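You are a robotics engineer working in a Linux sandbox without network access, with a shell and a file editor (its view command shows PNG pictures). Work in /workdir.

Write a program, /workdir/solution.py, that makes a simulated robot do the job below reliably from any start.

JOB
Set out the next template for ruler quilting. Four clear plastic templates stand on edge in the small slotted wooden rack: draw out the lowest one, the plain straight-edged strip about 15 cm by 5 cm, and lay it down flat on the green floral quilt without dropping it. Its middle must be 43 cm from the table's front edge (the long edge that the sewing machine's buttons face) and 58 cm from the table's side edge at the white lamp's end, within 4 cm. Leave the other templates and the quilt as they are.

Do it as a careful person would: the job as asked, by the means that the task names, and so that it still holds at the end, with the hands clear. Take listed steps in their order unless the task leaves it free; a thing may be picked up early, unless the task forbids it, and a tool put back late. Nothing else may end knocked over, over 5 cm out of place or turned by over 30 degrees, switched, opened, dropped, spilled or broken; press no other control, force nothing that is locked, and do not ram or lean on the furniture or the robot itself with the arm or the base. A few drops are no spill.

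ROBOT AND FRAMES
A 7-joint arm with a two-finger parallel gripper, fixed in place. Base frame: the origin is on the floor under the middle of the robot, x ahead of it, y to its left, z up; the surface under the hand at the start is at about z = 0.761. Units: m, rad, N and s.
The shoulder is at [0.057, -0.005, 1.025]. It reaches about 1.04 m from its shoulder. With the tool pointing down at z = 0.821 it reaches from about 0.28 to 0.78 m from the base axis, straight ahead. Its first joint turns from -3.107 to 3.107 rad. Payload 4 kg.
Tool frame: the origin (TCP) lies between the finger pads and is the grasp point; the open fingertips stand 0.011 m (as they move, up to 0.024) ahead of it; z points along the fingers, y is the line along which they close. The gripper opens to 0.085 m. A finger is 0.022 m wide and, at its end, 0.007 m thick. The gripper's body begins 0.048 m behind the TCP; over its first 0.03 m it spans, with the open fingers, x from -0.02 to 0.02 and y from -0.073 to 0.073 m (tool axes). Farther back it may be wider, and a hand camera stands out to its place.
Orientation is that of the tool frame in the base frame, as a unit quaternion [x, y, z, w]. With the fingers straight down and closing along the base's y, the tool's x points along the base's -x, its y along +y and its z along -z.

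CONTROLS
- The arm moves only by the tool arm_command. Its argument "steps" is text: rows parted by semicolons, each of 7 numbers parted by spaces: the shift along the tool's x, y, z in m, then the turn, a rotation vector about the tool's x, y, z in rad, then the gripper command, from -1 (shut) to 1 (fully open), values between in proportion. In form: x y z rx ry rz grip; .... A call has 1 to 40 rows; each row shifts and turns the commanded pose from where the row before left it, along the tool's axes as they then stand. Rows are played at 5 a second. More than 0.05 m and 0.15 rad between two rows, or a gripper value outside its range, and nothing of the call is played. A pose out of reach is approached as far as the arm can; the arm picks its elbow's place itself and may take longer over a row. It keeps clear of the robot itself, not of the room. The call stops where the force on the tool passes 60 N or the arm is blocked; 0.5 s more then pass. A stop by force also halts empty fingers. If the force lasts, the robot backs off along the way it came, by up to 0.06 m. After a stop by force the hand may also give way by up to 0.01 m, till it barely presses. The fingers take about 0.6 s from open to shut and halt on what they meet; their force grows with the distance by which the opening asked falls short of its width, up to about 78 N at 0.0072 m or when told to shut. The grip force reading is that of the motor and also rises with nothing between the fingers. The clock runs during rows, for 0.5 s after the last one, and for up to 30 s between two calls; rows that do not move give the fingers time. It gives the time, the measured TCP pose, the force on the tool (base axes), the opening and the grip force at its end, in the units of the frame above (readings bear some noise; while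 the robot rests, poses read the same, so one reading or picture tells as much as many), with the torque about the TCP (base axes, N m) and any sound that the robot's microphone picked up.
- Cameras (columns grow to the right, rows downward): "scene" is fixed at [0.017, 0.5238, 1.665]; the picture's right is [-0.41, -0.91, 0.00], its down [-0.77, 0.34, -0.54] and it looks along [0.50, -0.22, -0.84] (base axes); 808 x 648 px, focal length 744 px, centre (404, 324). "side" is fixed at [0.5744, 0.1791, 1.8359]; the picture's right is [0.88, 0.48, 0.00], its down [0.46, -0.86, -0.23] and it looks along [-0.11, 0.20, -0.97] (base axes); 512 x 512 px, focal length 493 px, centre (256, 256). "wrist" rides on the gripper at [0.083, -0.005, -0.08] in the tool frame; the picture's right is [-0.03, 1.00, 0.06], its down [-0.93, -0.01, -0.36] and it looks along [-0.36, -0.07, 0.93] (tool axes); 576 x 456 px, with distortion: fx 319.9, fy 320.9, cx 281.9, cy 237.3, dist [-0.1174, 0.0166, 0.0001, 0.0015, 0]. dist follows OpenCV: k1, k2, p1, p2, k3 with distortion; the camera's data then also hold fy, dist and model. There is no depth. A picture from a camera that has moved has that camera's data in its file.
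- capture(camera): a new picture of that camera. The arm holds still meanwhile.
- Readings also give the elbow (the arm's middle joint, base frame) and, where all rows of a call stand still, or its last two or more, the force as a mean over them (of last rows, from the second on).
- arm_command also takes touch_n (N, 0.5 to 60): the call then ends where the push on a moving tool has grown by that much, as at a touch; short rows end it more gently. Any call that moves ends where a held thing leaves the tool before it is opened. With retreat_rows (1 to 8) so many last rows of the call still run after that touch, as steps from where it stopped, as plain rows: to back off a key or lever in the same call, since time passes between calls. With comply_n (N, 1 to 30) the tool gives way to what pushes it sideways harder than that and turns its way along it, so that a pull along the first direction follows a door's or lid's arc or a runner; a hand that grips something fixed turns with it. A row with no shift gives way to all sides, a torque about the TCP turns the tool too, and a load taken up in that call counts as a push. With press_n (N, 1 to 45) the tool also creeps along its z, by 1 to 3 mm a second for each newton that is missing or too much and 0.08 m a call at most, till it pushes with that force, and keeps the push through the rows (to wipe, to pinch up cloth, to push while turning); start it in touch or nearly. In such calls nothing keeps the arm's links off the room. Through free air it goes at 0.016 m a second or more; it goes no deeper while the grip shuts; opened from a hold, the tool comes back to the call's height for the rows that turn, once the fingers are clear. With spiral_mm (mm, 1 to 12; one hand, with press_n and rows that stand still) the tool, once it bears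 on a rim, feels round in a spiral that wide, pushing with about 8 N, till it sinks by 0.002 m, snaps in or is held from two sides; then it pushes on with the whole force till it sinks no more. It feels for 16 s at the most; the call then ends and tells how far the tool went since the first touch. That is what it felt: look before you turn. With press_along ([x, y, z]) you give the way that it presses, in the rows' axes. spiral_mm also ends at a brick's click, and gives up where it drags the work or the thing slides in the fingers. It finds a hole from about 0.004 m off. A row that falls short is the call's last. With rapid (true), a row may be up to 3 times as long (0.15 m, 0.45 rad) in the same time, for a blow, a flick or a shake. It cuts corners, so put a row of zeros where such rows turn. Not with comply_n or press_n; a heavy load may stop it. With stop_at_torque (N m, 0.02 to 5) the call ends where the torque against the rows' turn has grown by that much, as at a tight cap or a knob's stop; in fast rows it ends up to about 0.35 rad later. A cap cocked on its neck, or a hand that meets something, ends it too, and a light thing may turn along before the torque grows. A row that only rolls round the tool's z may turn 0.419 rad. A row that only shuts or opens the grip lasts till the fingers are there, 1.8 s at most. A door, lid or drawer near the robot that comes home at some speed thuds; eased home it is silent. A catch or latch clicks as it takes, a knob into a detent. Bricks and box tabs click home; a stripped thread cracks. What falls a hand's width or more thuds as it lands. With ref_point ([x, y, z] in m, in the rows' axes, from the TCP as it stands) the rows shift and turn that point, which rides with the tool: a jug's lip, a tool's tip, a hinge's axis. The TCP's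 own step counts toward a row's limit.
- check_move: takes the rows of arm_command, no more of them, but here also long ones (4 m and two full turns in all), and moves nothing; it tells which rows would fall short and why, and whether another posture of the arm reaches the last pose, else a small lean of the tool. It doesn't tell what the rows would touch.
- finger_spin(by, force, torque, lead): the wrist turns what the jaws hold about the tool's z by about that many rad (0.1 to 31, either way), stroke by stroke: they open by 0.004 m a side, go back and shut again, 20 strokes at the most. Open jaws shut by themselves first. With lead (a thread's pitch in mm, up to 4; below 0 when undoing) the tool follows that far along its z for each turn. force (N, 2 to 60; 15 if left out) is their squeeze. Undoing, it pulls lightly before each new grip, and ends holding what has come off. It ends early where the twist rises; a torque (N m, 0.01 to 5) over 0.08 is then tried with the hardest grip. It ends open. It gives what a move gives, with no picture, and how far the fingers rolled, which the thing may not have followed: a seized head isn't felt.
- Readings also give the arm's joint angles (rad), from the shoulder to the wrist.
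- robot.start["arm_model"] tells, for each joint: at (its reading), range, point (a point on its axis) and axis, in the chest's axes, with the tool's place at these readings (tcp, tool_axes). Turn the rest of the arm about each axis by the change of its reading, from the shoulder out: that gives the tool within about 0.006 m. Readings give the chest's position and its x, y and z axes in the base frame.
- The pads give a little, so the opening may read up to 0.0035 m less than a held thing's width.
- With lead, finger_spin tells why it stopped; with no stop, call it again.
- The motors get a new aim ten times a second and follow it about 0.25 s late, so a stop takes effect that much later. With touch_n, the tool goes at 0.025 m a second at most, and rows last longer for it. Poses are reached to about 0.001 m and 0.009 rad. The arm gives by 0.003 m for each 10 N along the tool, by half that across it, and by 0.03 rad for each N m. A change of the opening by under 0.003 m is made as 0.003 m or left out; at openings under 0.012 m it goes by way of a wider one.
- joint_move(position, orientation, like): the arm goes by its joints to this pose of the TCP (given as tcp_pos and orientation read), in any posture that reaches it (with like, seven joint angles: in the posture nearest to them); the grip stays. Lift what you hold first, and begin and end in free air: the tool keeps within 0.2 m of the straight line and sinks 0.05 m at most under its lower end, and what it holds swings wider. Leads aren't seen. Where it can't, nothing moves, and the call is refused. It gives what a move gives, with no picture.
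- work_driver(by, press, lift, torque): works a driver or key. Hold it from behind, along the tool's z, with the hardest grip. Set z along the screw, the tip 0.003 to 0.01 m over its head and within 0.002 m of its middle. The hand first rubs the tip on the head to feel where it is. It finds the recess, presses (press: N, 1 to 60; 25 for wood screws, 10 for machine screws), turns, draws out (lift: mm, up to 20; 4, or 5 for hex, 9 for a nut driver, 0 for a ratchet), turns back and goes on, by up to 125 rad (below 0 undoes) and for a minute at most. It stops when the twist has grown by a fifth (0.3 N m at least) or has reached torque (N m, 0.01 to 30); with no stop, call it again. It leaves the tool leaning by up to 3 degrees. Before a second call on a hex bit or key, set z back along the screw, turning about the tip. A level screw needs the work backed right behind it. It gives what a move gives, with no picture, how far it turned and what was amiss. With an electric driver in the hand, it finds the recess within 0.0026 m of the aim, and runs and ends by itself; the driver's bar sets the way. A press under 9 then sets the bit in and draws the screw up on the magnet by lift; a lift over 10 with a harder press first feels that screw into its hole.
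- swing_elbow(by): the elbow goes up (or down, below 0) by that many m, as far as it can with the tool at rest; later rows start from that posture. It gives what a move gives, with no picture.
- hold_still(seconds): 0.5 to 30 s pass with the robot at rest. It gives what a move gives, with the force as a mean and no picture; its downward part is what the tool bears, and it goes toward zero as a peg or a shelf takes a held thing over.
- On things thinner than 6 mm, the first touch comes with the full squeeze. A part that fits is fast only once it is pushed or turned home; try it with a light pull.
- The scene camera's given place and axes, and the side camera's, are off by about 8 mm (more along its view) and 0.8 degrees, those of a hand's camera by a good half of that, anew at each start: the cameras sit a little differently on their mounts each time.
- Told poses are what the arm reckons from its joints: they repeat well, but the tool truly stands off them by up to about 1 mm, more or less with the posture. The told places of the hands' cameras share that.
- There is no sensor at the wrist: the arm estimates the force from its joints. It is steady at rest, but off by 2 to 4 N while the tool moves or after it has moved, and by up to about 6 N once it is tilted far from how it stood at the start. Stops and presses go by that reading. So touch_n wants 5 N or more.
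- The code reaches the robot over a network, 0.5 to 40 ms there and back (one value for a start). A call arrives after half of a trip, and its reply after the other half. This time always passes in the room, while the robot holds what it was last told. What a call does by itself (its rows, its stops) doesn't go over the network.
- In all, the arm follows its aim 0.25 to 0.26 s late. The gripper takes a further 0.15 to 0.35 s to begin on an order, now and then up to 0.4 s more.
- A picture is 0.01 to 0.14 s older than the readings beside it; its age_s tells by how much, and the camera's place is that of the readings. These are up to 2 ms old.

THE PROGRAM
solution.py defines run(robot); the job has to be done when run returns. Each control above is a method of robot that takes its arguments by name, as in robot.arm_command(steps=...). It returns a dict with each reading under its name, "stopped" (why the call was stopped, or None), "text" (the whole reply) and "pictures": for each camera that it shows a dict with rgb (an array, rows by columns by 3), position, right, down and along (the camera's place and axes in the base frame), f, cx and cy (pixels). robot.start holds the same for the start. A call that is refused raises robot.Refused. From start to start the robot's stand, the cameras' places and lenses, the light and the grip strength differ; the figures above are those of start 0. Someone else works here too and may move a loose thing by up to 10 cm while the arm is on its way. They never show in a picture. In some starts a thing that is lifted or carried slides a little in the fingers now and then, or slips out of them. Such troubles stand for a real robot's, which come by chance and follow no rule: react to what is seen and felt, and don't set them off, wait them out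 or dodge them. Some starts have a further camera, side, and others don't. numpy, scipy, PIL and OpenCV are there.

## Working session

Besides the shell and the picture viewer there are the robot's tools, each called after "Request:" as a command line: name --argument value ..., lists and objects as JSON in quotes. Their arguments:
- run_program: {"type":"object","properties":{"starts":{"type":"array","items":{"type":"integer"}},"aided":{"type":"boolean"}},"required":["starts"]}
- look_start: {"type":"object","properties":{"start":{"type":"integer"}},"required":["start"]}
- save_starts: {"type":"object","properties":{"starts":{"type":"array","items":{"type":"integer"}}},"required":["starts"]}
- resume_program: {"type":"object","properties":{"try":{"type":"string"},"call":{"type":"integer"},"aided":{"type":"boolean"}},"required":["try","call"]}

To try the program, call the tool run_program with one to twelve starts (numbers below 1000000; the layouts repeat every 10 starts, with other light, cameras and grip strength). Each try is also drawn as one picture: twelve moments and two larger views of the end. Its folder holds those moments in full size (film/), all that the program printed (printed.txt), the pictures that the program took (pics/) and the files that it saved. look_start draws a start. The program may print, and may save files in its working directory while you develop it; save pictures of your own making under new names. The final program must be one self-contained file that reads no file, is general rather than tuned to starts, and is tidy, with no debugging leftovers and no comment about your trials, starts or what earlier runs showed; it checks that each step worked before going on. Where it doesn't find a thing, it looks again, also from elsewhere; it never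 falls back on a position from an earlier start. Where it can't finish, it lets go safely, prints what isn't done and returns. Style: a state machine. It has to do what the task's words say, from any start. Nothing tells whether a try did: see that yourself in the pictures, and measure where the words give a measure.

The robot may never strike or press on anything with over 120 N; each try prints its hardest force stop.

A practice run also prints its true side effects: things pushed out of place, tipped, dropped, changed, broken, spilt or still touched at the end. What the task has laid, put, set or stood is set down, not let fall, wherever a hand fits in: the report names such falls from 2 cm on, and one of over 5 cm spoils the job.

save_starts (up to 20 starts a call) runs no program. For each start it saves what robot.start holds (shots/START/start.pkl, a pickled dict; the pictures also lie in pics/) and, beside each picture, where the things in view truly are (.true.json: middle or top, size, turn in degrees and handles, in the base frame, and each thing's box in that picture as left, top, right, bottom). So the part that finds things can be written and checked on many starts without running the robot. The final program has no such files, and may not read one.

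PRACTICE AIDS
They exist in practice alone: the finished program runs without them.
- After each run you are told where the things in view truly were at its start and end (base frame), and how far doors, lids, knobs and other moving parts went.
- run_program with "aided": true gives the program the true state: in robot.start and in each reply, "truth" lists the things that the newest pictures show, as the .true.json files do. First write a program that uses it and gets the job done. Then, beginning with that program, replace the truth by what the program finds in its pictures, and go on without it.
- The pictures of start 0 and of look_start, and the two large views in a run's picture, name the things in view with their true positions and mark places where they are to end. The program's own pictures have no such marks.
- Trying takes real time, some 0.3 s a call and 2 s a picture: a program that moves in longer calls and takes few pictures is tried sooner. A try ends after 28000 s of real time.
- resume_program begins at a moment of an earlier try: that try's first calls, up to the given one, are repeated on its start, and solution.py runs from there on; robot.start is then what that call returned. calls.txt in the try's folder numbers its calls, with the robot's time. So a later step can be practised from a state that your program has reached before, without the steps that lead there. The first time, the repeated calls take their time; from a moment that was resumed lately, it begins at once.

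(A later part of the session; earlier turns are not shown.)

```bash
cd /workdir && ls && wc -l src/*.py && cat src/a_head.py src/e_arm.py src/f_job.py
```

```text
__pycache__
dev
pics
runs
shots
solution.py
src
start0
  225 src/a_head.py
  131 src/b_table.py
   91 src/c_rack.py
   69 src/d_flat.py
  131 src/e_arm.py
  243 src/f_job.py
  890 total
"""Draw the straight quilting template from its rack and lay it flat on the quilt.

The robot stands at the lamp's end of the table, with the front edge on its right.
Everything is measured with the wrist camera: the two table edges, the height of the
quilt (along with the error of the camera's mount), the rack and the lowest template.
The strip is pinched by its faces, leant over with its lower edge on the quilt, and
let down along the lower finger. A state machine (class Job) runs the steps.
"""
from collections import Counter
from contextlib import suppress
from dataclasses import dataclass
from enum import Enum
from itertools import combinations

import cv2
import numpy as np
from scipy import ndimage
from scipy.optimize import least_squares
from scipy.spatial.transform import Rotation

# The job (m).
FROM_FRONT, FROM_SIDE, TOLERANCE = 0.43, 0.58, 0.04

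# Nominal sizes (m).
STRIP_LENGTH, STRIP_WIDTH, STRIP_THICKNESS = 0.152, 0.050, 0.006
RACK_WIDTH, RACK_LENGTH, RACK_HEIGHT, SLOT_DEPTH = 0.13, 0.19, 0.026, 0.018
QUILT_THICKNESS = 0.004
ROUGH_TABLE_Z = 0.761

# The gripper (m).
FULL_GAP = 0.085
TIP_AHEAD_OPEN, TIP_AHEAD_SHUT = 0.011, 0.024
TIP_WIDTH, TIP_THICKNESS = 0.022, 0.007

UP = np.array([0.0, 0.0, 1.0])
TOOL_DOWN = np.diag([-1.0, 1.0, -1.0])
DEG = np.pi / 180

# Handling (m, rad, N).
SLOT_GAP = 0.018      # opening that lets a finger in between two templates
PINCH_DEPTH = 0.020   # fingertips below the strip's top rim
OVER_TEMPLATES = 0.08  # height over that rim which clears the taller templates
CARRY_HEIGHT = 0.03
LAY_LEAN, LAY_GAP = 45 * DEG, 0.028
FLAT_LEAN, FLAT_GAP = 25 * DEG, 0.072
TOUCH = 6.0
ATTEMPTS = 4


class Failed(Exception):
    """The job can't go on; the message says why."""


class Slipped(Exception):
    """The strip is no longer between the fingers."""


# ---------------------------------------------------------------- geometry

def turn(axis, angle):
    return Rotation.from_euler(axis, angle).as_matrix()


def heading(angle):
    return np.array([np.cos(angle), np.sin(angle), 0.0])


def bearing(point):
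    return np.arctan2(point[1], point[0])


def nearest_line_angle(angle, to):
    """Of the two directions of a line, the one nearer to the given angle."""
    return to + (angle - to + np.pi / 2) % np.pi - np.pi / 2


def at_height(point, z):
    return np.array([point[0], point[1], z])


def apart(a, b):
    """Distance in plan."""
    return float(np.hypot(a[0] - b[0], a[1] - b[1]))


def span(half, step):
    count = int(round(half / step))
    return np.arange(-count, count + 1) * step


def tip_ahead(gap):
    """How far the fingertips stand ahead of the TCP at this opening."""
    return TIP_AHEAD_SHUT - (TIP_AHEAD_SHUT - TIP_AHEAD_OPEN) * (gap / FULL_GAP) ** 2.8


@dataclass
class Place:
    """A point with a heading: a frame whose z is upright."""
    point: np.ndarray
    yaw: float = 0.0

    def at(self, x, y, z=0.0):
        return self.point + np.stack(np.broadcast_arrays(x, y, z), -1) @ turn("z", self.yaw).T

    def local(self, points):
        return (points - self.point) @ turn("z", self.yaw)

    def grid(self, half_x, half_y, step):
        """Level grid of points; rows run along x and columns along y."""
        return self.at(span(half_x, step)[:, None], span(half_y, step)[None, :])


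# ---------------------------------------------------------------- pictures

class WristCamera:
    """The lens, the told mount, and the correction to that mount (shift, turn)."""

    def __init__(self, picture, tcp, axes):
        self.height, self.width = picture["rgb"].shape[:2]
        self.focal = np.array([picture["f"], picture.get("fy", picture["f"])])
        self.centre = np.array([picture["cx"], picture["cy"]])
        self.dist = np.array(picture.get("dist", np.zeros(5)), float)
        self.offset = axes.T @ (picture["position"] - tcp)
        self.axes = axes.T @ picture_axes(picture)
        self.correction = np.zeros(6)
        matrix = np.eye(3)
        matrix[[0, 1], [0, 1]], matrix[:2, 2] = self.focal, self.centre
        pixels = np.mgrid[:self.height, :self.width][::-1].reshape(2, -1).T.astype(float)
        flat = cv2.undistortPoints(pixels[:, None].copy(), matrix, self.dist)
        flat = flat.reshape(self.height, self.width, 2)
        self.widest = (flat ** 2).sum(-1).max()
        self.tool_rays = np.dstack([flat, np.ones(flat.shape[:2])]) @ self.axes.T

    def pixels(self, points):
        """Pixels of points in the camera's frame; negative for those out of its field."""
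        depth = np.maximum(points[..., 2], 1e-3)
        x, y = points[..., 0] / depth, points[..., 1] / depth
        r2 = x * x + y * y
        k1, k2, p1, p2, k3 = self.dist
        radial = 1 + r2 * (k1 + r2 * (k2 + r2 * k3))
        bent = np.stack([x * radial + 2 * p1 * x * y + p2 * (r2 + 2 * x * x),
                         y * radial + 2 * p2 * x * y + p1 * (r2 + 2 * y * y)], -1)
        return np.where((r2 <= self.widest)[..., None], bent * self.focal + self.centre, -9.0)

    def past_gripper(self, gap, margin=0.007):
        """Mask of the pixels whose rays miss the gripper."""
        free = np.ones((self.height, self.width), bool)
        for face in (-0.011, 0.004, 0.019):
            reach = (face - self.offset[0]) / np.minimum(self.tool_rays[..., 0], -1e-3)
            hit = self.offset + reach[..., None] * self.tool_rays
            back, out = tip_ahead(gap) + margin - hit[..., 2], np.abs(hit[..., 1]) - gap / 2
            free &= ~((back > 0) & (out < 0.01 + margin + 0.7 * back)
                      & ((out > -margin) | (back > 0.055)))
        return free


def picture_axes(picture):
    told = np.array([picture["right"], picture["down"], picture["along"]], float).T
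    return Rotation.from_matrix(told).as_matrix()


class View:
    """One wrist picture as logarithms of R, G and B, so that differences ignore exposure."""

    def __init__(self, camera, picture, gap):
        self.camera = camera
        self.told = np.array(picture["position"], float), picture_axes(picture)
        self.colour = np.log(picture["rgb"].astype(np.float32) + 8)
        self.free = camera.past_gripper(gap).astype(np.float32)

    def pose(self, correction=None):
        correction = self.camera.correction if correction is None else correction
        position, axes = self.told
        return (position + axes @ correction[:3],
                axes @ Rotation.from_rotvec(correction[3:]).as_matrix())

    def rays(self, points):
        position, axes = self.pose()
        return (points - position) @ axes

    def on_plane(self, rays, z, correction=None):
        position, axes = self.pose(correction)
        rays = rays @ axes.T
        return position + rays * (z - position[2]) / rays[..., 2:]

    def sample(self, points):
        """Colours seen at an array of points, and which of the points are in sight."""
        shape = points.shape[:-1]
        where = self.camera.pixels(self.rays(points)).astype(np.float32).reshape(shape[0], -1, 2)
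        colour = cv2.remap(self.colour, where, None, cv2.INTER_LINEAR,
                           borderMode=cv2.BORDER_REPLICATE)
        seen = cv2.remap(self.free, where, None, cv2.INTER_LINEAR) > 0.99
        return colour.reshape(*shape, 3), seen.reshape(shape)


def blur(image, sigma):
    return cv2.GaussianBlur(image, (0, 0), sigma)


def shrink(mask, cells):
    return ndimage.minimum_filter(mask, 2 * cells + 1)


def brightness(colour):
    return colour.mean(-1)


def warmth(colour):
    return colour[..., 0] - colour[..., 2]


def greenness(colour):
    return colour[..., 1] - colour[..., 0]


def paleness(colour):
    """High on a template's grey rim and low on wood, whichever of them is lit better."""
    return colour[..., 2] - 0.85 * colour[..., 0]


def tones(colour):
    """Brightness and two hues, scaled so that their edges count alike."""
    return np.stack([brightness(colour), 1.5 * warmth(colour), 2 * greenness(colour)], -1)


# ---------------------------------------------------------------- arm

class Arm:
    """Straight, eased moves in the base frame, and pictures from chosen places."""

    def __init__(self, robot):
        self.robot = robot
        self.reading = robot.start
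        self.asked_gap = FULL_GAP
        self.held_width = None
        picture = robot.start["pictures"].get("wrist") or self.picture()
        self.camera = WristCamera(picture, self.tcp, self.axes)

    @property
    def tcp(self):
        return np.array(self.reading["tcp_pos"], float)

    @property
    def axes(self):
        return Rotation.from_quat(self.reading["orientation"]).as_matrix()

    @property
    def gap(self):
        return self.reading["finger_gap"]

    def holds(self, width):
        return abs(self.gap - width) < 0.004 + 0.04 * width

    def check_hold(self):
        if self.held_width and not self.holds(self.held_width):
            self.held_width = None
            raise Slipped

    def rest(self, seconds=0.5):
        self.reading = self.robot.hold_still(seconds=seconds)
        self.check_hold()

    def move(self, tcp, axes=None, gap=None, speed=0.13, seconds=0.4, **options):
        """One call towards a pose; tells whether it ran to its end."""
        start, old_gap = self.axes, self.asked_gap
        shift = tcp - self.tcp
        spin = np.zeros(3) if axes is None else Rotation.from_matrix(start.T @ axes).as_rotvec()
        self.asked_gap = old_gap if gap is None else gap
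        seconds = max(seconds, np.linalg.norm(shift) / speed, np.linalg.norm(spin) / 0.45)
        count = min(40, int(np.ceil(5 * seconds)))
        parts = (1 - np.cos(np.linspace(0, np.pi, count + 1))) / 2
        grips = np.clip(2 * np.linspace(old_gap, self.asked_gap, count + 1) / FULL_GAP - 1, -1, 1)
        rows = []
        for done, due, grip in zip(parts, parts[1:], grips[1:]):
            now = start @ Rotation.from_rotvec(spin * done).as_matrix()
            row = [*(now.T @ shift * (due - done)), *(spin * (due - done)), grip]
            rows.append(" ".join(f"{value:.6f}" for value in row))
        self.reading = self.robot.arm_command(steps="; ".join(rows), **options)
        stopped = self.reading["stopped"]
        if stopped:
            self.rest()
        self.check_hold()
        return not stopped

    def reach(self, tcp, axes=None, **options):
        """Move to a pose through free air and make sure that the tool is there."""
        axes = self.axes if axes is None else axes
        for _ in range(3):
            if not self.move(tcp, axes, **options) and "touch_n" not in options:
                raise Failed("the arm was stopped on its way")
            twist = Rotation.from_matrix(self.axes.T @ axes).magnitude()
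            if np.linalg.norm(self.tcp - tcp) < 0.003 and twist < 0.02:
                return
        raise Failed("the arm can't get to the pose that it needs")

    def feel_down(self, tcp, expected_z=-np.inf):
        """Go down towards a point; tells whether something was touched on the way.

        The force reading drifts, so a touch above the expected height must be felt twice.
        """
        last_z = np.inf
        while not self.move(tcp, speed=0.015, touch_n=TOUCH):
            if self.tcp[2] < expected_z + 0.003 or last_z - self.tcp[2] < 0.003:
                return True
            last_z = self.tcp[2]
        return False

    def rise_to(self, z):
        if self.tcp[2] < z:
            self.move(at_height(self.tcp, z), speed=0.06)

    def grip(self, width):
        """Shut the fingers; tells whether they hold something of this width."""
        self.move(self.tcp, gap=0.0, seconds=0.2)
        self.rest()
        self.held_width = width if self.holds(width) else None
        return self.held_width is not None

    def release(self, gap, shift=np.zeros(3)):
        self.held_width = None
        self.asked_gap = self.gap
        self.move(self.tcp + shift, gap=gap, seconds=1.2)

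    def picture(self):
        return self.robot.capture(camera="wrist")["pictures"]["wrist"]

    def view(self):
        self.rest()
        return View(self.camera, self.picture(), self.gap)

    def viewpoint(self, eye, target, yaw):
        """Tool pose that puts the camera at eye, facing target, the picture's down along yaw."""
        along = (target - eye) / np.linalg.norm(target - eye)
        right = np.cross(heading(yaw), along)
        right /= np.linalg.norm(right)
        axes = np.array([right, np.cross(along, right), along]).T @ self.camera.axes.T
        return eye - axes @ self.camera.offset, axes

    def view_from(self, pose):
        if not self.move(*pose, gap=FULL_GAP):
            raise Failed("the arm was stopped on its way to a viewpoint")
        return self.view()

    def look(self, eye, target, yaw):
        return self.view_from(self.viewpoint(eye, target, yaw))

    def unwind(self, tcp, axes):
        """Go to a pose with the elbow up and the wrist far from its limits, if that can be."""
        try:
            self.reading = self.robot.joint_move(
                position=tcp.tolist(), orientation=Rotation.from_matrix(axes).as_quat().tolist(),
                like=[float(bearing(tcp)), 0.3, 0.0, 1.4, 0.0, 1.6, 1.57])
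        except self.robot.Refused:
            self.move(tcp, axes)


# ---------------------------------------------------------------- state machine

class State(Enum):
    """Each state is run by the method of Job that bears its name."""
    FIND_TABLE = "find the table's edges"
    MEASURE_QUILT = "measure the quilt at the goal"
    FIND_RACK = "find the rack"
    FIND_STRIP = "find the straight template in the rack"
    PINCH = "take hold of the template in the rack"
    DRAW = "draw the template out"
    LAY = "lay the template down"
    CHECK = "get the template to lie at the goal"
    SEARCH = "find the template again"
    PICK_UP = "pick up the lying template"
    PUT_DOWN = "put the template down at the goal"
    DONE = "done"


class Job:
    def __init__(self, robot):
        self.robot = robot
        self.arm = Arm(robot)
        self.visits = Counter()
        self.survey = []        # wide views of the table
        self.corner = None      # of the front and side edges, x along the front edge
        self.rack = None
        self.top = None         # middle of the standing strip's top rim
        self.lying = None       # middle of the lying strip
        self.grip_offset = 0.0  # of a grip across the lying strip, from its middle
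        self.bare_goal = []     # (pose, view) of the goal without the strip
        self.bare_way = []      # the same along the way from the rack to the goal

    @property
    def goal(self):
        return self.corner.at(FROM_SIDE, FROM_FRONT, QUILT_THICKNESS)

    @property
    def rack_exit(self):
        """A point off that end of the rack which faces the goal."""
        side = np.sign(self.rack.local(self.goal)[1])
        return self.rack.at(0, side * (RACK_LENGTH / 2 + 0.05))

    def run(self):
        state = State.FIND_TABLE
        while state is not State.DONE:
            attempt = self.visits[state]
            self.visits[state] += 1
            try:
                if attempt >= ATTEMPTS:
                    raise Failed(f"{attempt} attempts failed")
                state = getattr(self, state.name.lower())(attempt)
            except Slipped:
                print("The template slipped out of the fingers.")
                state = State.SEARCH
            except (Failed, self.robot.Refused) as why:
                self.let_go()
                print(f"Not done: the template is not set out. Could not {state.value}: {why}.")
                return

    def find_table(self, attempt):
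        """Look round in a fan for the table's corner, then along the front edge."""
        self.survey = self.look_round(attempt)
        rough = rough_table_corner(self.survey, ROUGH_TABLE_Z)
        for distance in (0.3, FROM_SIDE):
            target = rough.at(distance, 0)
            eye = at_height(0.65 * target, ROUGH_TABLE_Z + 0.34)
            if 0.25 < apart(eye, np.zeros(3)) < 0.65 and bearing(eye) < 0:
                self.survey.append(self.arm.look(eye, target, bearing(target) - 10 * DEG))
        self.corner = fit_table_corner(self.survey, rough)
        return State.MEASURE_QUILT if self.corner else State.FIND_TABLE

    def measure_quilt(self, attempt):
        """See the goal from three sides, for its height and the camera's true mount."""
        spot = Place(self.goal, bearing(self.goal))
        height = 0.25 - 0.02 * attempt
        self.bare_goal = []
        for x, y, yaw in ((-0.15, 0.0, -90), (-0.19, 0.09, -40), (-0.18, -0.02, 5)):
            pose = self.arm.viewpoint(spot.at(x, y, height), spot.point, spot.yaw + yaw * DEG)
            self.bare_goal.append((pose, self.arm.view_from(pose)))
        z = calibrate_on_quilt([view for _, view in self.bare_goal], spot.point)
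        if z is None:
            return State.FIND_TABLE
        level = Place(at_height(self.corner.point, z - QUILT_THICKNESS), self.corner.yaw)
        self.corner = fit_table_corner(self.survey, level)
        return State.FIND_RACK if self.corner else State.FIND_TABLE

    def find_rack(self, attempt):
        """Find the rack roughly, and note how the way between it and the goal looks."""
        self.rack = find_rack(self.look_round(attempt) if attempt else self.survey, self.corner)
        if self.rack is None:
            return State.FIND_RACK
        if not self.visits[State.DRAW]:
            self.bare_way = []
            for part in (0.3, 0.6, 0.9):
                target = self.goal + part * (self.rack_exit - self.goal)
                eye = at_height(0.8 * target, self.goal[2] + 0.31)
                pose = self.arm.viewpoint(eye, target, bearing(target))
                self.bare_way.append((pose, self.arm.view_from(pose)))
        return State.FIND_STRIP

    def find_strip(self, attempt):
        """See the rack from above and from both ends, to tell the templates' heights."""
        rough, higher = self.rack, 0.015 * attempt
        views = [self.arm.look(rough.at(-0.05, 0, 0.27 + higher), rough.at(0.02, 0), rough.yaw)]
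        rack = find_rack(views, self.corner)
        if rack is None:
            return State.FIND_RACK
        self.rack = rack
        if apart(rack.point, rough.point) > 0.03:
            return State.FIND_STRIP
        front = np.sign(rack.local(self.goal)[1])
        for eye in (rack.at(-0.09, -0.06 * front, 0.23 + higher),
                    rack.at(-0.08, 0.115 * front, 0.22 + higher)):
            views.append(self.arm.look(eye, rack.at(0.01, 0), rack.yaw))
        self.top = find_lowest_template(views, rack)
        return State.PINCH if self.top else State.FIND_STRIP

    def pinch(self, attempt):
        """Come down over the strip in stages, looking at each whether it is still there."""
        arm, clear = self.arm, self.top.at(0, 0, OVER_TEMPLATES + TIP_AHEAD_SHUT)
        arm.reach(clear, turn("z", self.top.yaw) @ TOOL_DOWN, gap=SLOT_GAP)
        for tips in (0.015, -PINCH_DEPTH):
            top = strip_in_place(arm.view(), self.rack, self.top)
            if top is None or arm.feel_down(top.at(0, 0, tips + TIP_AHEAD_SHUT)):
                break
        else:
            if strip_in_place(arm.view(), self.rack, self.top) and arm.grip(STRIP_THICKNESS):
                return State.DRAW
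            arm.release(SLOT_GAP)
        arm.rise_to(clear[2])
        return State.FIND_STRIP

    def draw(self, attempt):
        """Lift the strip out of its slot, and over any template in its way, then off the rack."""
        outermost = apart(self.top.point, self.rack_exit) < 0.105
        lift = SLOT_DEPTH + 0.015 if outermost else STRIP_WIDTH + OVER_TEMPLATES
        self.arm.reach(self.arm.tcp + lift * UP, speed=0.02, touch_n=15)
        self.arm.reach(at_height(self.rack_exit, self.arm.tcp[2]), speed=0.05)
        return State.LAY

    def lay(self, attempt):
        """Set the leaning strip's lower edge on the quilt, and let it down on the lower finger."""
        arm, goal = self.arm, self.goal
        yaw = bearing(goal) + 45 * DEG  # leaning straight outward would straighten the wrist
        axes = turn("z", yaw) @ turn("y", -LAY_LEAN) @ turn("z", -90 * DEG) @ TOOL_DOWN
        cos, sin = np.cos(LAY_LEAN), np.sin(LAY_LEAN)
        middle = goal + UP * (STRIP_WIDTH * cos + STRIP_THICKNESS * sin) / 2
        landed = middle - axes[:, 2] * (TIP_AHEAD_SHUT - PINCH_DEPTH + STRIP_WIDTH / 2)
        arm.reach(landed + CARRY_HEIGHT * UP, axes, speed=0.08)
        if not arm.feel_down(landed - 0.015 * UP, landed[2]):
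            raise Failed("the quilt was not felt under the template")
        lowest = (goal[2] + 0.003 + tip_ahead(LAY_GAP) * cos + (LAY_GAP / 2 + TIP_THICKNESS) * sin)
        arm.release(LAY_GAP, UP * max(0.001, lowest - arm.tcp[2]))
        arm.move(at_height(arm.tcp - 0.005 * heading(yaw), lowest), speed=0.012)
        arm.move(arm.tcp - 0.025 * heading(yaw), speed=0.02)
        arm.move(arm.tcp - 0.08 * axes[:, 2], speed=0.08)
        return State.CHECK

    def check(self, attempt):
        """Measure where the strip lies."""
        pose, bare = self.bare_goal[-1]
        area = Place(self.goal + UP * STRIP_THICKNESS / 2)
        self.lying = find_lying_strip([(bare, self.arm.view_from(pose))], area, 0.2)
        return self.judge() if self.lying else State.SEARCH

    def search(self, attempt):
        """Look for the strip all along its way; if it isn't there, it may be back in its slot."""
        self.arm.rise_to(self.top.point[2] + OVER_TEMPLATES + TIP_AHEAD_SHUT)
        pairs = [(bare, self.arm.view_from(pose))
                 for pose, bare in reversed(self.bare_goal + self.bare_way)]
        way = self.goal - self.rack_exit
        area = Place(at_height(self.goal - way / 2, self.goal[2]), bearing(way))
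        self.lying = find_lying_strip(pairs, area, np.linalg.norm(way) / 2 + 0.18)
        return self.judge() if self.lying else State.FIND_STRIP

    def pick_up(self, attempt):
        """Take the lying strip across its width, the fingertips just off the surface."""
        arm = self.arm
        yaw = nearest_line_angle(self.lying.yaw, bearing(self.lying.point) - 45 * DEG)
        self.grip_offset = (-0.03, 0.0, -0.055, 0.03)[attempt]
        surface = at_height(self.lying.point, self.corner.point[2])
        tcp, axes = self.flat_grip(surface, yaw, FLAT_GAP)
        above = tcp + 0.13 * UP
        arm.move(above, axes, gap=FLAT_GAP)
        arm.reach(tcp + 0.04 * UP, axes, speed=0.025, touch_n=2 * TOUCH)
        arm.feel_down(tcp - 0.008 * UP, tcp[2] + QUILT_THICKNESS)
        advance = (tip_ahead(STRIP_WIDTH) - tip_ahead(FLAT_GAP)) * np.cos(FLAT_LEAN)
        arm.move(arm.tcp + (advance + 0.002) * UP)
        if arm.grip(STRIP_WIDTH):
            arm.rise_to(arm.tcp[2] + CARRY_HEIGHT)
            return State.PUT_DOWN
        arm.release(FLAT_GAP)
        return State.SEARCH

    def put_down(self, attempt):
        """Carry the level strip to the goal and set it down."""
        arm = self.arm
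        tcp, axes = self.flat_grip(self.goal, bearing(self.goal) - 15 * DEG, STRIP_WIDTH)
        arm.reach(tcp + CARRY_HEIGHT * UP, axes, speed=0.08)
        if not arm.feel_down(tcp - 0.012 * UP, tcp[2] + 0.002):
            raise Failed("the quilt was not felt under the template")
        arm.release(FLAT_GAP, 0.001 * UP)
        arm.move(arm.tcp - 0.08 * axes[:, 2], speed=0.06)
        return State.CHECK

    def look_round(self, attempt):
        """Wide views of the table's near end; from other places at each attempt."""
        poses = []
        for degrees in (50, 22, -6, -34):
            ray = Place(ROUGH_TABLE_Z * UP, (degrees + (0, 8, -8, 4)[attempt]) * DEG)
            eye = ray.at(0.33 + 0.03 * attempt, 0, 0.43 - 0.02 * attempt)
            poses.append(self.arm.viewpoint(eye, ray.at(0.46 + 0.04 * attempt, 0), ray.yaw))
        self.arm.unwind(*poses[0])
        return [self.arm.view_from(pose) for pose in poses]

    def judge(self):
        """Done if the lying strip is well within the tolerance; else it has to be moved."""
        if apart(self.lying.point, self.goal) > 0.75 * TOLERANCE:
            return State.PICK_UP
        side, front, _ = 100 * self.corner.local(self.lying.point)
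        print(f"Done: the template lies flat on the quilt, {front:.1f} cm from the front edge "
              f"and {side:.1f} cm from the side edge.")
        return State.DONE

    def flat_grip(self, surface, yaw, gap):
        """Tool pose astride a strip that lies on this point, the fingertips on the surface."""
        axes = turn("z", yaw) @ turn("y", -FLAT_LEAN) @ TOOL_DOWN
        tips = surface + self.grip_offset * heading(yaw) + UP * TIP_WIDTH / 2 * np.sin(FLAT_LEAN)
        return tips - tip_ahead(gap) * axes[:, 2], axes

    def let_go(self):
        """Set down whatever is held, and take the hand up out of the way."""
        arm = self.arm
        with suppress(Slipped, self.robot.Refused):
            if arm.held_width:
                arm.feel_down(at_height(arm.tcp, self.corner.point[2]))
                arm.release(arm.gap + 0.012)
        with suppress(self.robot.Refused):
            arm.rise_to(ROUGH_TABLE_Z + 0.18)


def run(robot):
    Job(robot).run()
```

```bash
cd /workdir && cat dev/inject.py dev/trace.py && cat runs/008_start31/trace.txt | cut -c1-260 | tail -40 && cat runs/008_start31/printed.txt
```

```text
# ---- development fault injection
_TOPS=np.array([[.292,.483],[.409,.343],[.377,.357],[.347,.44],[.341,.384],[.373,.319],[.333,.455],[.36,.344],[.34,.378],[.407,.317]])
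_Z=np.array([.819,.824,.822,.819,.810,.813,.808,.827,.820,.810])
def _plan(j):
    if not hasattr(j,'plan'): j.plan=PLAN.get(int(np.linalg.norm(np.c_[_TOPS,_Z]-j.top.point,axis=1).argmin()),('none',0)); print('inject',j.plan)
    return j.plan
def _drop(a):
    w=a.held_width; a.held_width=None
    a.move(a.tcp,gap=w+0.008,seconds=0.2); a.rest(1.0); a.move(a.tcp,gap=0,seconds=0.2); a.held_width=w; a.rest()
_lay,_draw,_pinch=Job.lay,Job.draw,Job.pinch
def lay(j,k):
    kind,x=_plan(j); a=j.arm
    if k==0 and kind=='drop':
        yaw=bearing(j.goal)+45*DEG; ax=turn("z", yaw) @ turn("y", -LAY_LEAN) @ turn("z", -90 * DEG) @ TOOL_DOWN
        w=Rotation.from_matrix(a.axes.T@ax).as_rotvec()
        a.move(a.tcp+x*(j.goal+0.07*UP-a.tcp),a.axes@Rotation.from_rotvec(w*min(x,0.5)).as_matrix(),speed=0.08); _drop(a)
    if k==0 and kind=='fail':
        a.move(a.tcp+x*(j.goal+0.09*UP-a.tcp)); raise Failed('injected')
    if k==0 and kind=='off':
        c=j.corner; j.corner=Place(c.at(*x),c.yaw)
        try: return _lay(j,k)
        finally: j.corner=c
    return _lay(j,k)
def draw(j,k):
    kind,x=_plan(j); a=j.arm
    if k==0 and kind=='early':
        a.move(a.tcp+x[1]*UP,speed=0.02); a.move(a.tcp-x[0]*heading(j.rack.yaw+90*DEG),speed=0.05); _drop(a)
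    return _draw(j,k)
def pinch(j,k):
    kind,x=_plan(j)
    if k==0 and kind=='moved':
        j.rack=Place(j.rack.at(*x),j.rack.yaw); j.top=Place(j.top.at(*x),j.top.yaw)
    if k==0 and kind=='slid':
        g=j.arm.grip
        def grip(w):
            a=j.arm; ax=a.axes; a.move(a.tcp+x[0]*UP,ax@turn('y',x[1]*DEG)); r=g(w); del a.grip; a.move(a.tcp+0.02*UP,ax,speed=0.02); return r
        j.arm.grip=grip
    return _pinch(j,k)
Job.lay,Job.draw,Job.pinch=lay,draw,pinch


# ---- development tracing
import pickle
_log=[]; _out=open('trace.txt','w'); _state=['']
def _p(*a): print(*a,file=_out,flush=True)
def _wrap_state(name):
    f=getattr(Job,name)
    def g(self,attempt):
        _state[0]=name; _p('STATE',name,attempt,self.arm.reading['time']); return f(self,attempt)
    setattr(Job,name,g)
for _s in State:
    if _s is not State.DONE: _wrap_state(_s.name.lower())
def _wrap_fn(name):
    f=globals()[name]
    def g(*a):
        r=f(*a); _p('  FN',name,(np.round(r.point,4),round(float(r.yaw/DEG),1)) if isinstance(r,Place) else r); return r
    globals()[name]=g
for _n in 'rough_table_corner fit_table_corner calibrate_on_quilt find_rack find_lowest_template strip_in_place find_lying_strip'.split(): _wrap_fn(_n)
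_move=Arm.move; _pic=Arm.picture
def _m(self,tcp,axes=None,*a,**k):
    r=None
    try:
        r=_move(self,tcp,axes,*a,**k); return r
    finally:
        q=self.reading
        _p('  MV',q['time'],np.round(tcp,3),'err %.4f %.3f'%(np.linalg.norm(self.tcp-tcp),0 if axes is None else Rotation.from_matrix(self.axes.T@axes).magnitude()),r,q['force'],q['finger_gap'],np.round(q['joint angles'],1).tolist())
def _pc(self):
    p=_pic(self); _log.append((_state[0],p,self.tcp,self.axes,self.gap)); return p
Arm.move=_m; Arm.picture=_pc
def run(robot):
    j=Job(robot)
    try: j.run()
    finally:
        _p('END',{k.name:v for k,v in j.visits.items() if v>1},j.corner and np.round(j.goal,4))
        pickle.dump(dict(log=_log,corr=j.arm.camera.correction,**{k:(v.point,v.yaw) for k,v in vars(j).items() if isinstance(v,Place)}),open('log2.pkl','wb'))
  FN find_rack (array([0.4112, 0.4013, 0.7911]), -6.1)
  MV 35.0 [0.637 0.11  1.   ] err 0.0003 0.006 True [-0.9, -0.3, -3.2] 0.0852 [-0.1, 0.8, -0.6, 0.9, 0.3, 1.5, 2.9]
  MV 37.7 [0.525 0.17  0.996] err 0.0007 0.007 True [-0.8, 1.6, -1.6] 0.0852 [-0.1, 0.6, -0.7, 1.3, 0.3, 1.4, 2.8]
  MV 40.4 [0.41  0.231 0.992] err 0.0009 0.002 True [1.8, 1.0, -1.4] 0.0852 [0.0, 0.5, -0.8, 1.5, 0.2, 1.3, 2.8]
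STATE find_strip 0 41.4
  MV 43.5 [0.427 0.41  0.969] err 0.0008 0.007 True [-0.2, -1.3, -0.7] 0.0852 [0.4, 0.8, -0.6, 1.1, 0.2, 1.4, 2.0]
  FN find_rack (array([0.4154, 0.4029, 0.7911]), -6.1)
  MV 45.9 [0.408 0.453 0.94 ] err 0.0007 0.005 True [-2.7, -0.9, -2.3] 0.0852 [0.8, 0.9, -0.5, 0.9, 0.4, 1.6, 1.9]
  MV 49.2 [0.401 0.337 0.94 ] err 0.0008 0.006 True [-1.4, 1.3, -2.2] 0.0852 [-0.2, 0.6, -0.9, 1.9, -0.0, 0.6, 2.5]
  FN find_lowest_template (array([0.4089, 0.3418, 0.8235]), -6.1)
STATE pinch 0 50.2
  MV 52.2 [0.409 0.342 0.928] err 0.0008 0.005 True [0.0, 1.6, -2.1] 0.0183 [0.4, 0.6, -0.5, 1.5, 0.3, 1.1, 2.0]
  FN strip_in_place (array([0.409 , 0.3423, 0.8235]), -6.1)
  MV 58.2 [0.409 0.342 0.863] err 0.0011 0.000 True [0.7, 1.2, -0.8] 0.0183 [0.5, 0.7, -0.5, 1.6, 0.4, 0.9, 1.9]
  FN strip_in_place (array([0.409 , 0.3423, 0.8235]), -6.1)
  MV 62.1 [0.409 0.342 0.828] err 0.0006 0.000 True [-0.9, -0.1, -1.3] 0.0183 [0.5, 0.7, -0.5, 1.6, 0.4, 0.9, 1.9]
  FN strip_in_place (array([0.409 , 0.3426, 0.8235]), -6.1)
  MV 64.3 [0.409 0.342 0.828] err 0.0000 0.000 True [-0.6, 0.2, -1.3] 0.006 [0.5, 0.7, -0.5, 1.7, 0.4, 0.9, 1.9]
STATE draw 0 65.3
  MV 67.7 [0.409 0.342 0.861] err 0.0004 0.000 True [-1.2, 0.0, -3.1] 0.006 [0.5, 0.7, -0.5, 1.6, 0.4, 0.9, 1.9]
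  MV 70.0 [0.4   0.259 0.861] err 0.0004 0.000 True [-0.4, 1.3, -2.2] 0.006 [0.3, 0.6, -0.5, 1.8, 0.4, 0.8, 2.0]
  MV 71.1 [0.443 0.237 0.859] err 0.0005 0.001 True [-1.9, 1.2, -4.1] 0.006 [0.2, 0.6, -0.5, 1.8, 0.4, 0.8, 2.1]
  MV 72.2 [0.443 0.238 0.858] err 0.0008 0.000 True [-1.5, 1.3, -1.4] 0.0141 [0.2, 0.6, -0.5, 1.8, 0.4, 0.8, 2.1]
  MV 74.6 [0.443 0.237 0.858] err 0.0000 0.000 True [-1.9, 1.3, -1.6] 0.0 [0.2, 0.6, -0.5, 1.8, 0.4, 0.8, 2.1]
STATE search 0 75.6
  MV 77.3 [0.443 0.237 0.928] err 0.0007 0.000 True [-1.0, 0.1, -2.9] 0.0 [0.1, 0.5, -0.6, 1.7, 0.3, 0.9, 2.2]
  MV 79.4 [0.41  0.231 0.992] err 0.0007 0.007 True [-0.1, -0.5, -1.9] 0.0852 [0.0, 0.5, -0.8, 1.5, 0.2, 1.3, 2.8]
  MV 82.1 [0.525 0.17  0.996] err 0.0006 0.004 True [-2.3, 1.0, -3.3] 0.0852 [-0.1, 0.6, -0.7, 1.3, 0.3, 1.4, 2.8]
  MV 84.8 [0.637 0.11  1.   ] err 0.0007 0.006 True [0.0, -0.5, -2.8] 0.0852 [-0.1, 0.8, -0.6, 0.9, 0.3, 1.5, 2.9]
  MV 87.6 [0.746 0.032 0.953] err 0.0003 0.003 True [-0.8, 0.7, -0.7] 0.0852 [-0.2, 0.9, -0.6, 0.8, 0.4, 1.3, 3.1]
  MV 91.1 [0.729 0.077 0.961] err 0.0006 0.003 True [1.1, -0.3, -1.1] 0.0852 [-0.1, 0.7, -0.4, 1.2, 0.3, 0.9, 2.2]
  MV 94.8 [ 0.748 -0.006  0.93 ] err 0.0010 0.004 True [-2.1, 0.5, 0.9] 0.0852 [-0.6, 0.9, -0.7, 1.4, -0.2, 0.6, 2.1]
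  FN find_lying_strip (array([0.4134, 0.3727, 0.7691]), -6.3)
STATE pick_up 0 95.8
  MV 101.4 [0.377 0.377 0.914] err 0.0042 0.009 True [0.1, 0.9, 0.4] 0.0723 [1.0, 0.5, -0.1, 1.8, 0.7, 0.8, 1.4]
  MV 105.6 [0.377 0.377 0.824] err 0.0487 0.007 False [-0.1, 1.7, 1.9] 0.0723 [1.0, 0.6, -0.1, 1.8, 0.7, 0.7, 1.4]
  MV 108.0 [0.377 0.377 0.824] err 0.0487 0.008 False [-0.4, 0.6, 2.1] 0.0723 [1.0, 0.6, -0.1, 1.8, 0.7, 0.7, 1.4]
  MV 110.5 [0.377 0.377 0.824] err 0.0490 0.003 False [0.3, 1.6, 1.6] 0.0723 [1.0, 0.6, -0.1, 1.8, 0.7, 0.7, 1.3]
  MV 112.2 [0.379 0.378 0.941] err 0.0018 0.000 True [-1.4, -0.1, 0.4] 0.0723 [1.0, 0.5, -0.2, 1.8, 0.6, 0.9, 1.5]
END {} [0.829  0.0462 0.7691]
inject ('drop', 0.1)
The template slipped out of the fingers.
Not done: the template is not set out. Could not pick up the lying template: the arm can't get to the pose that it needs.
```

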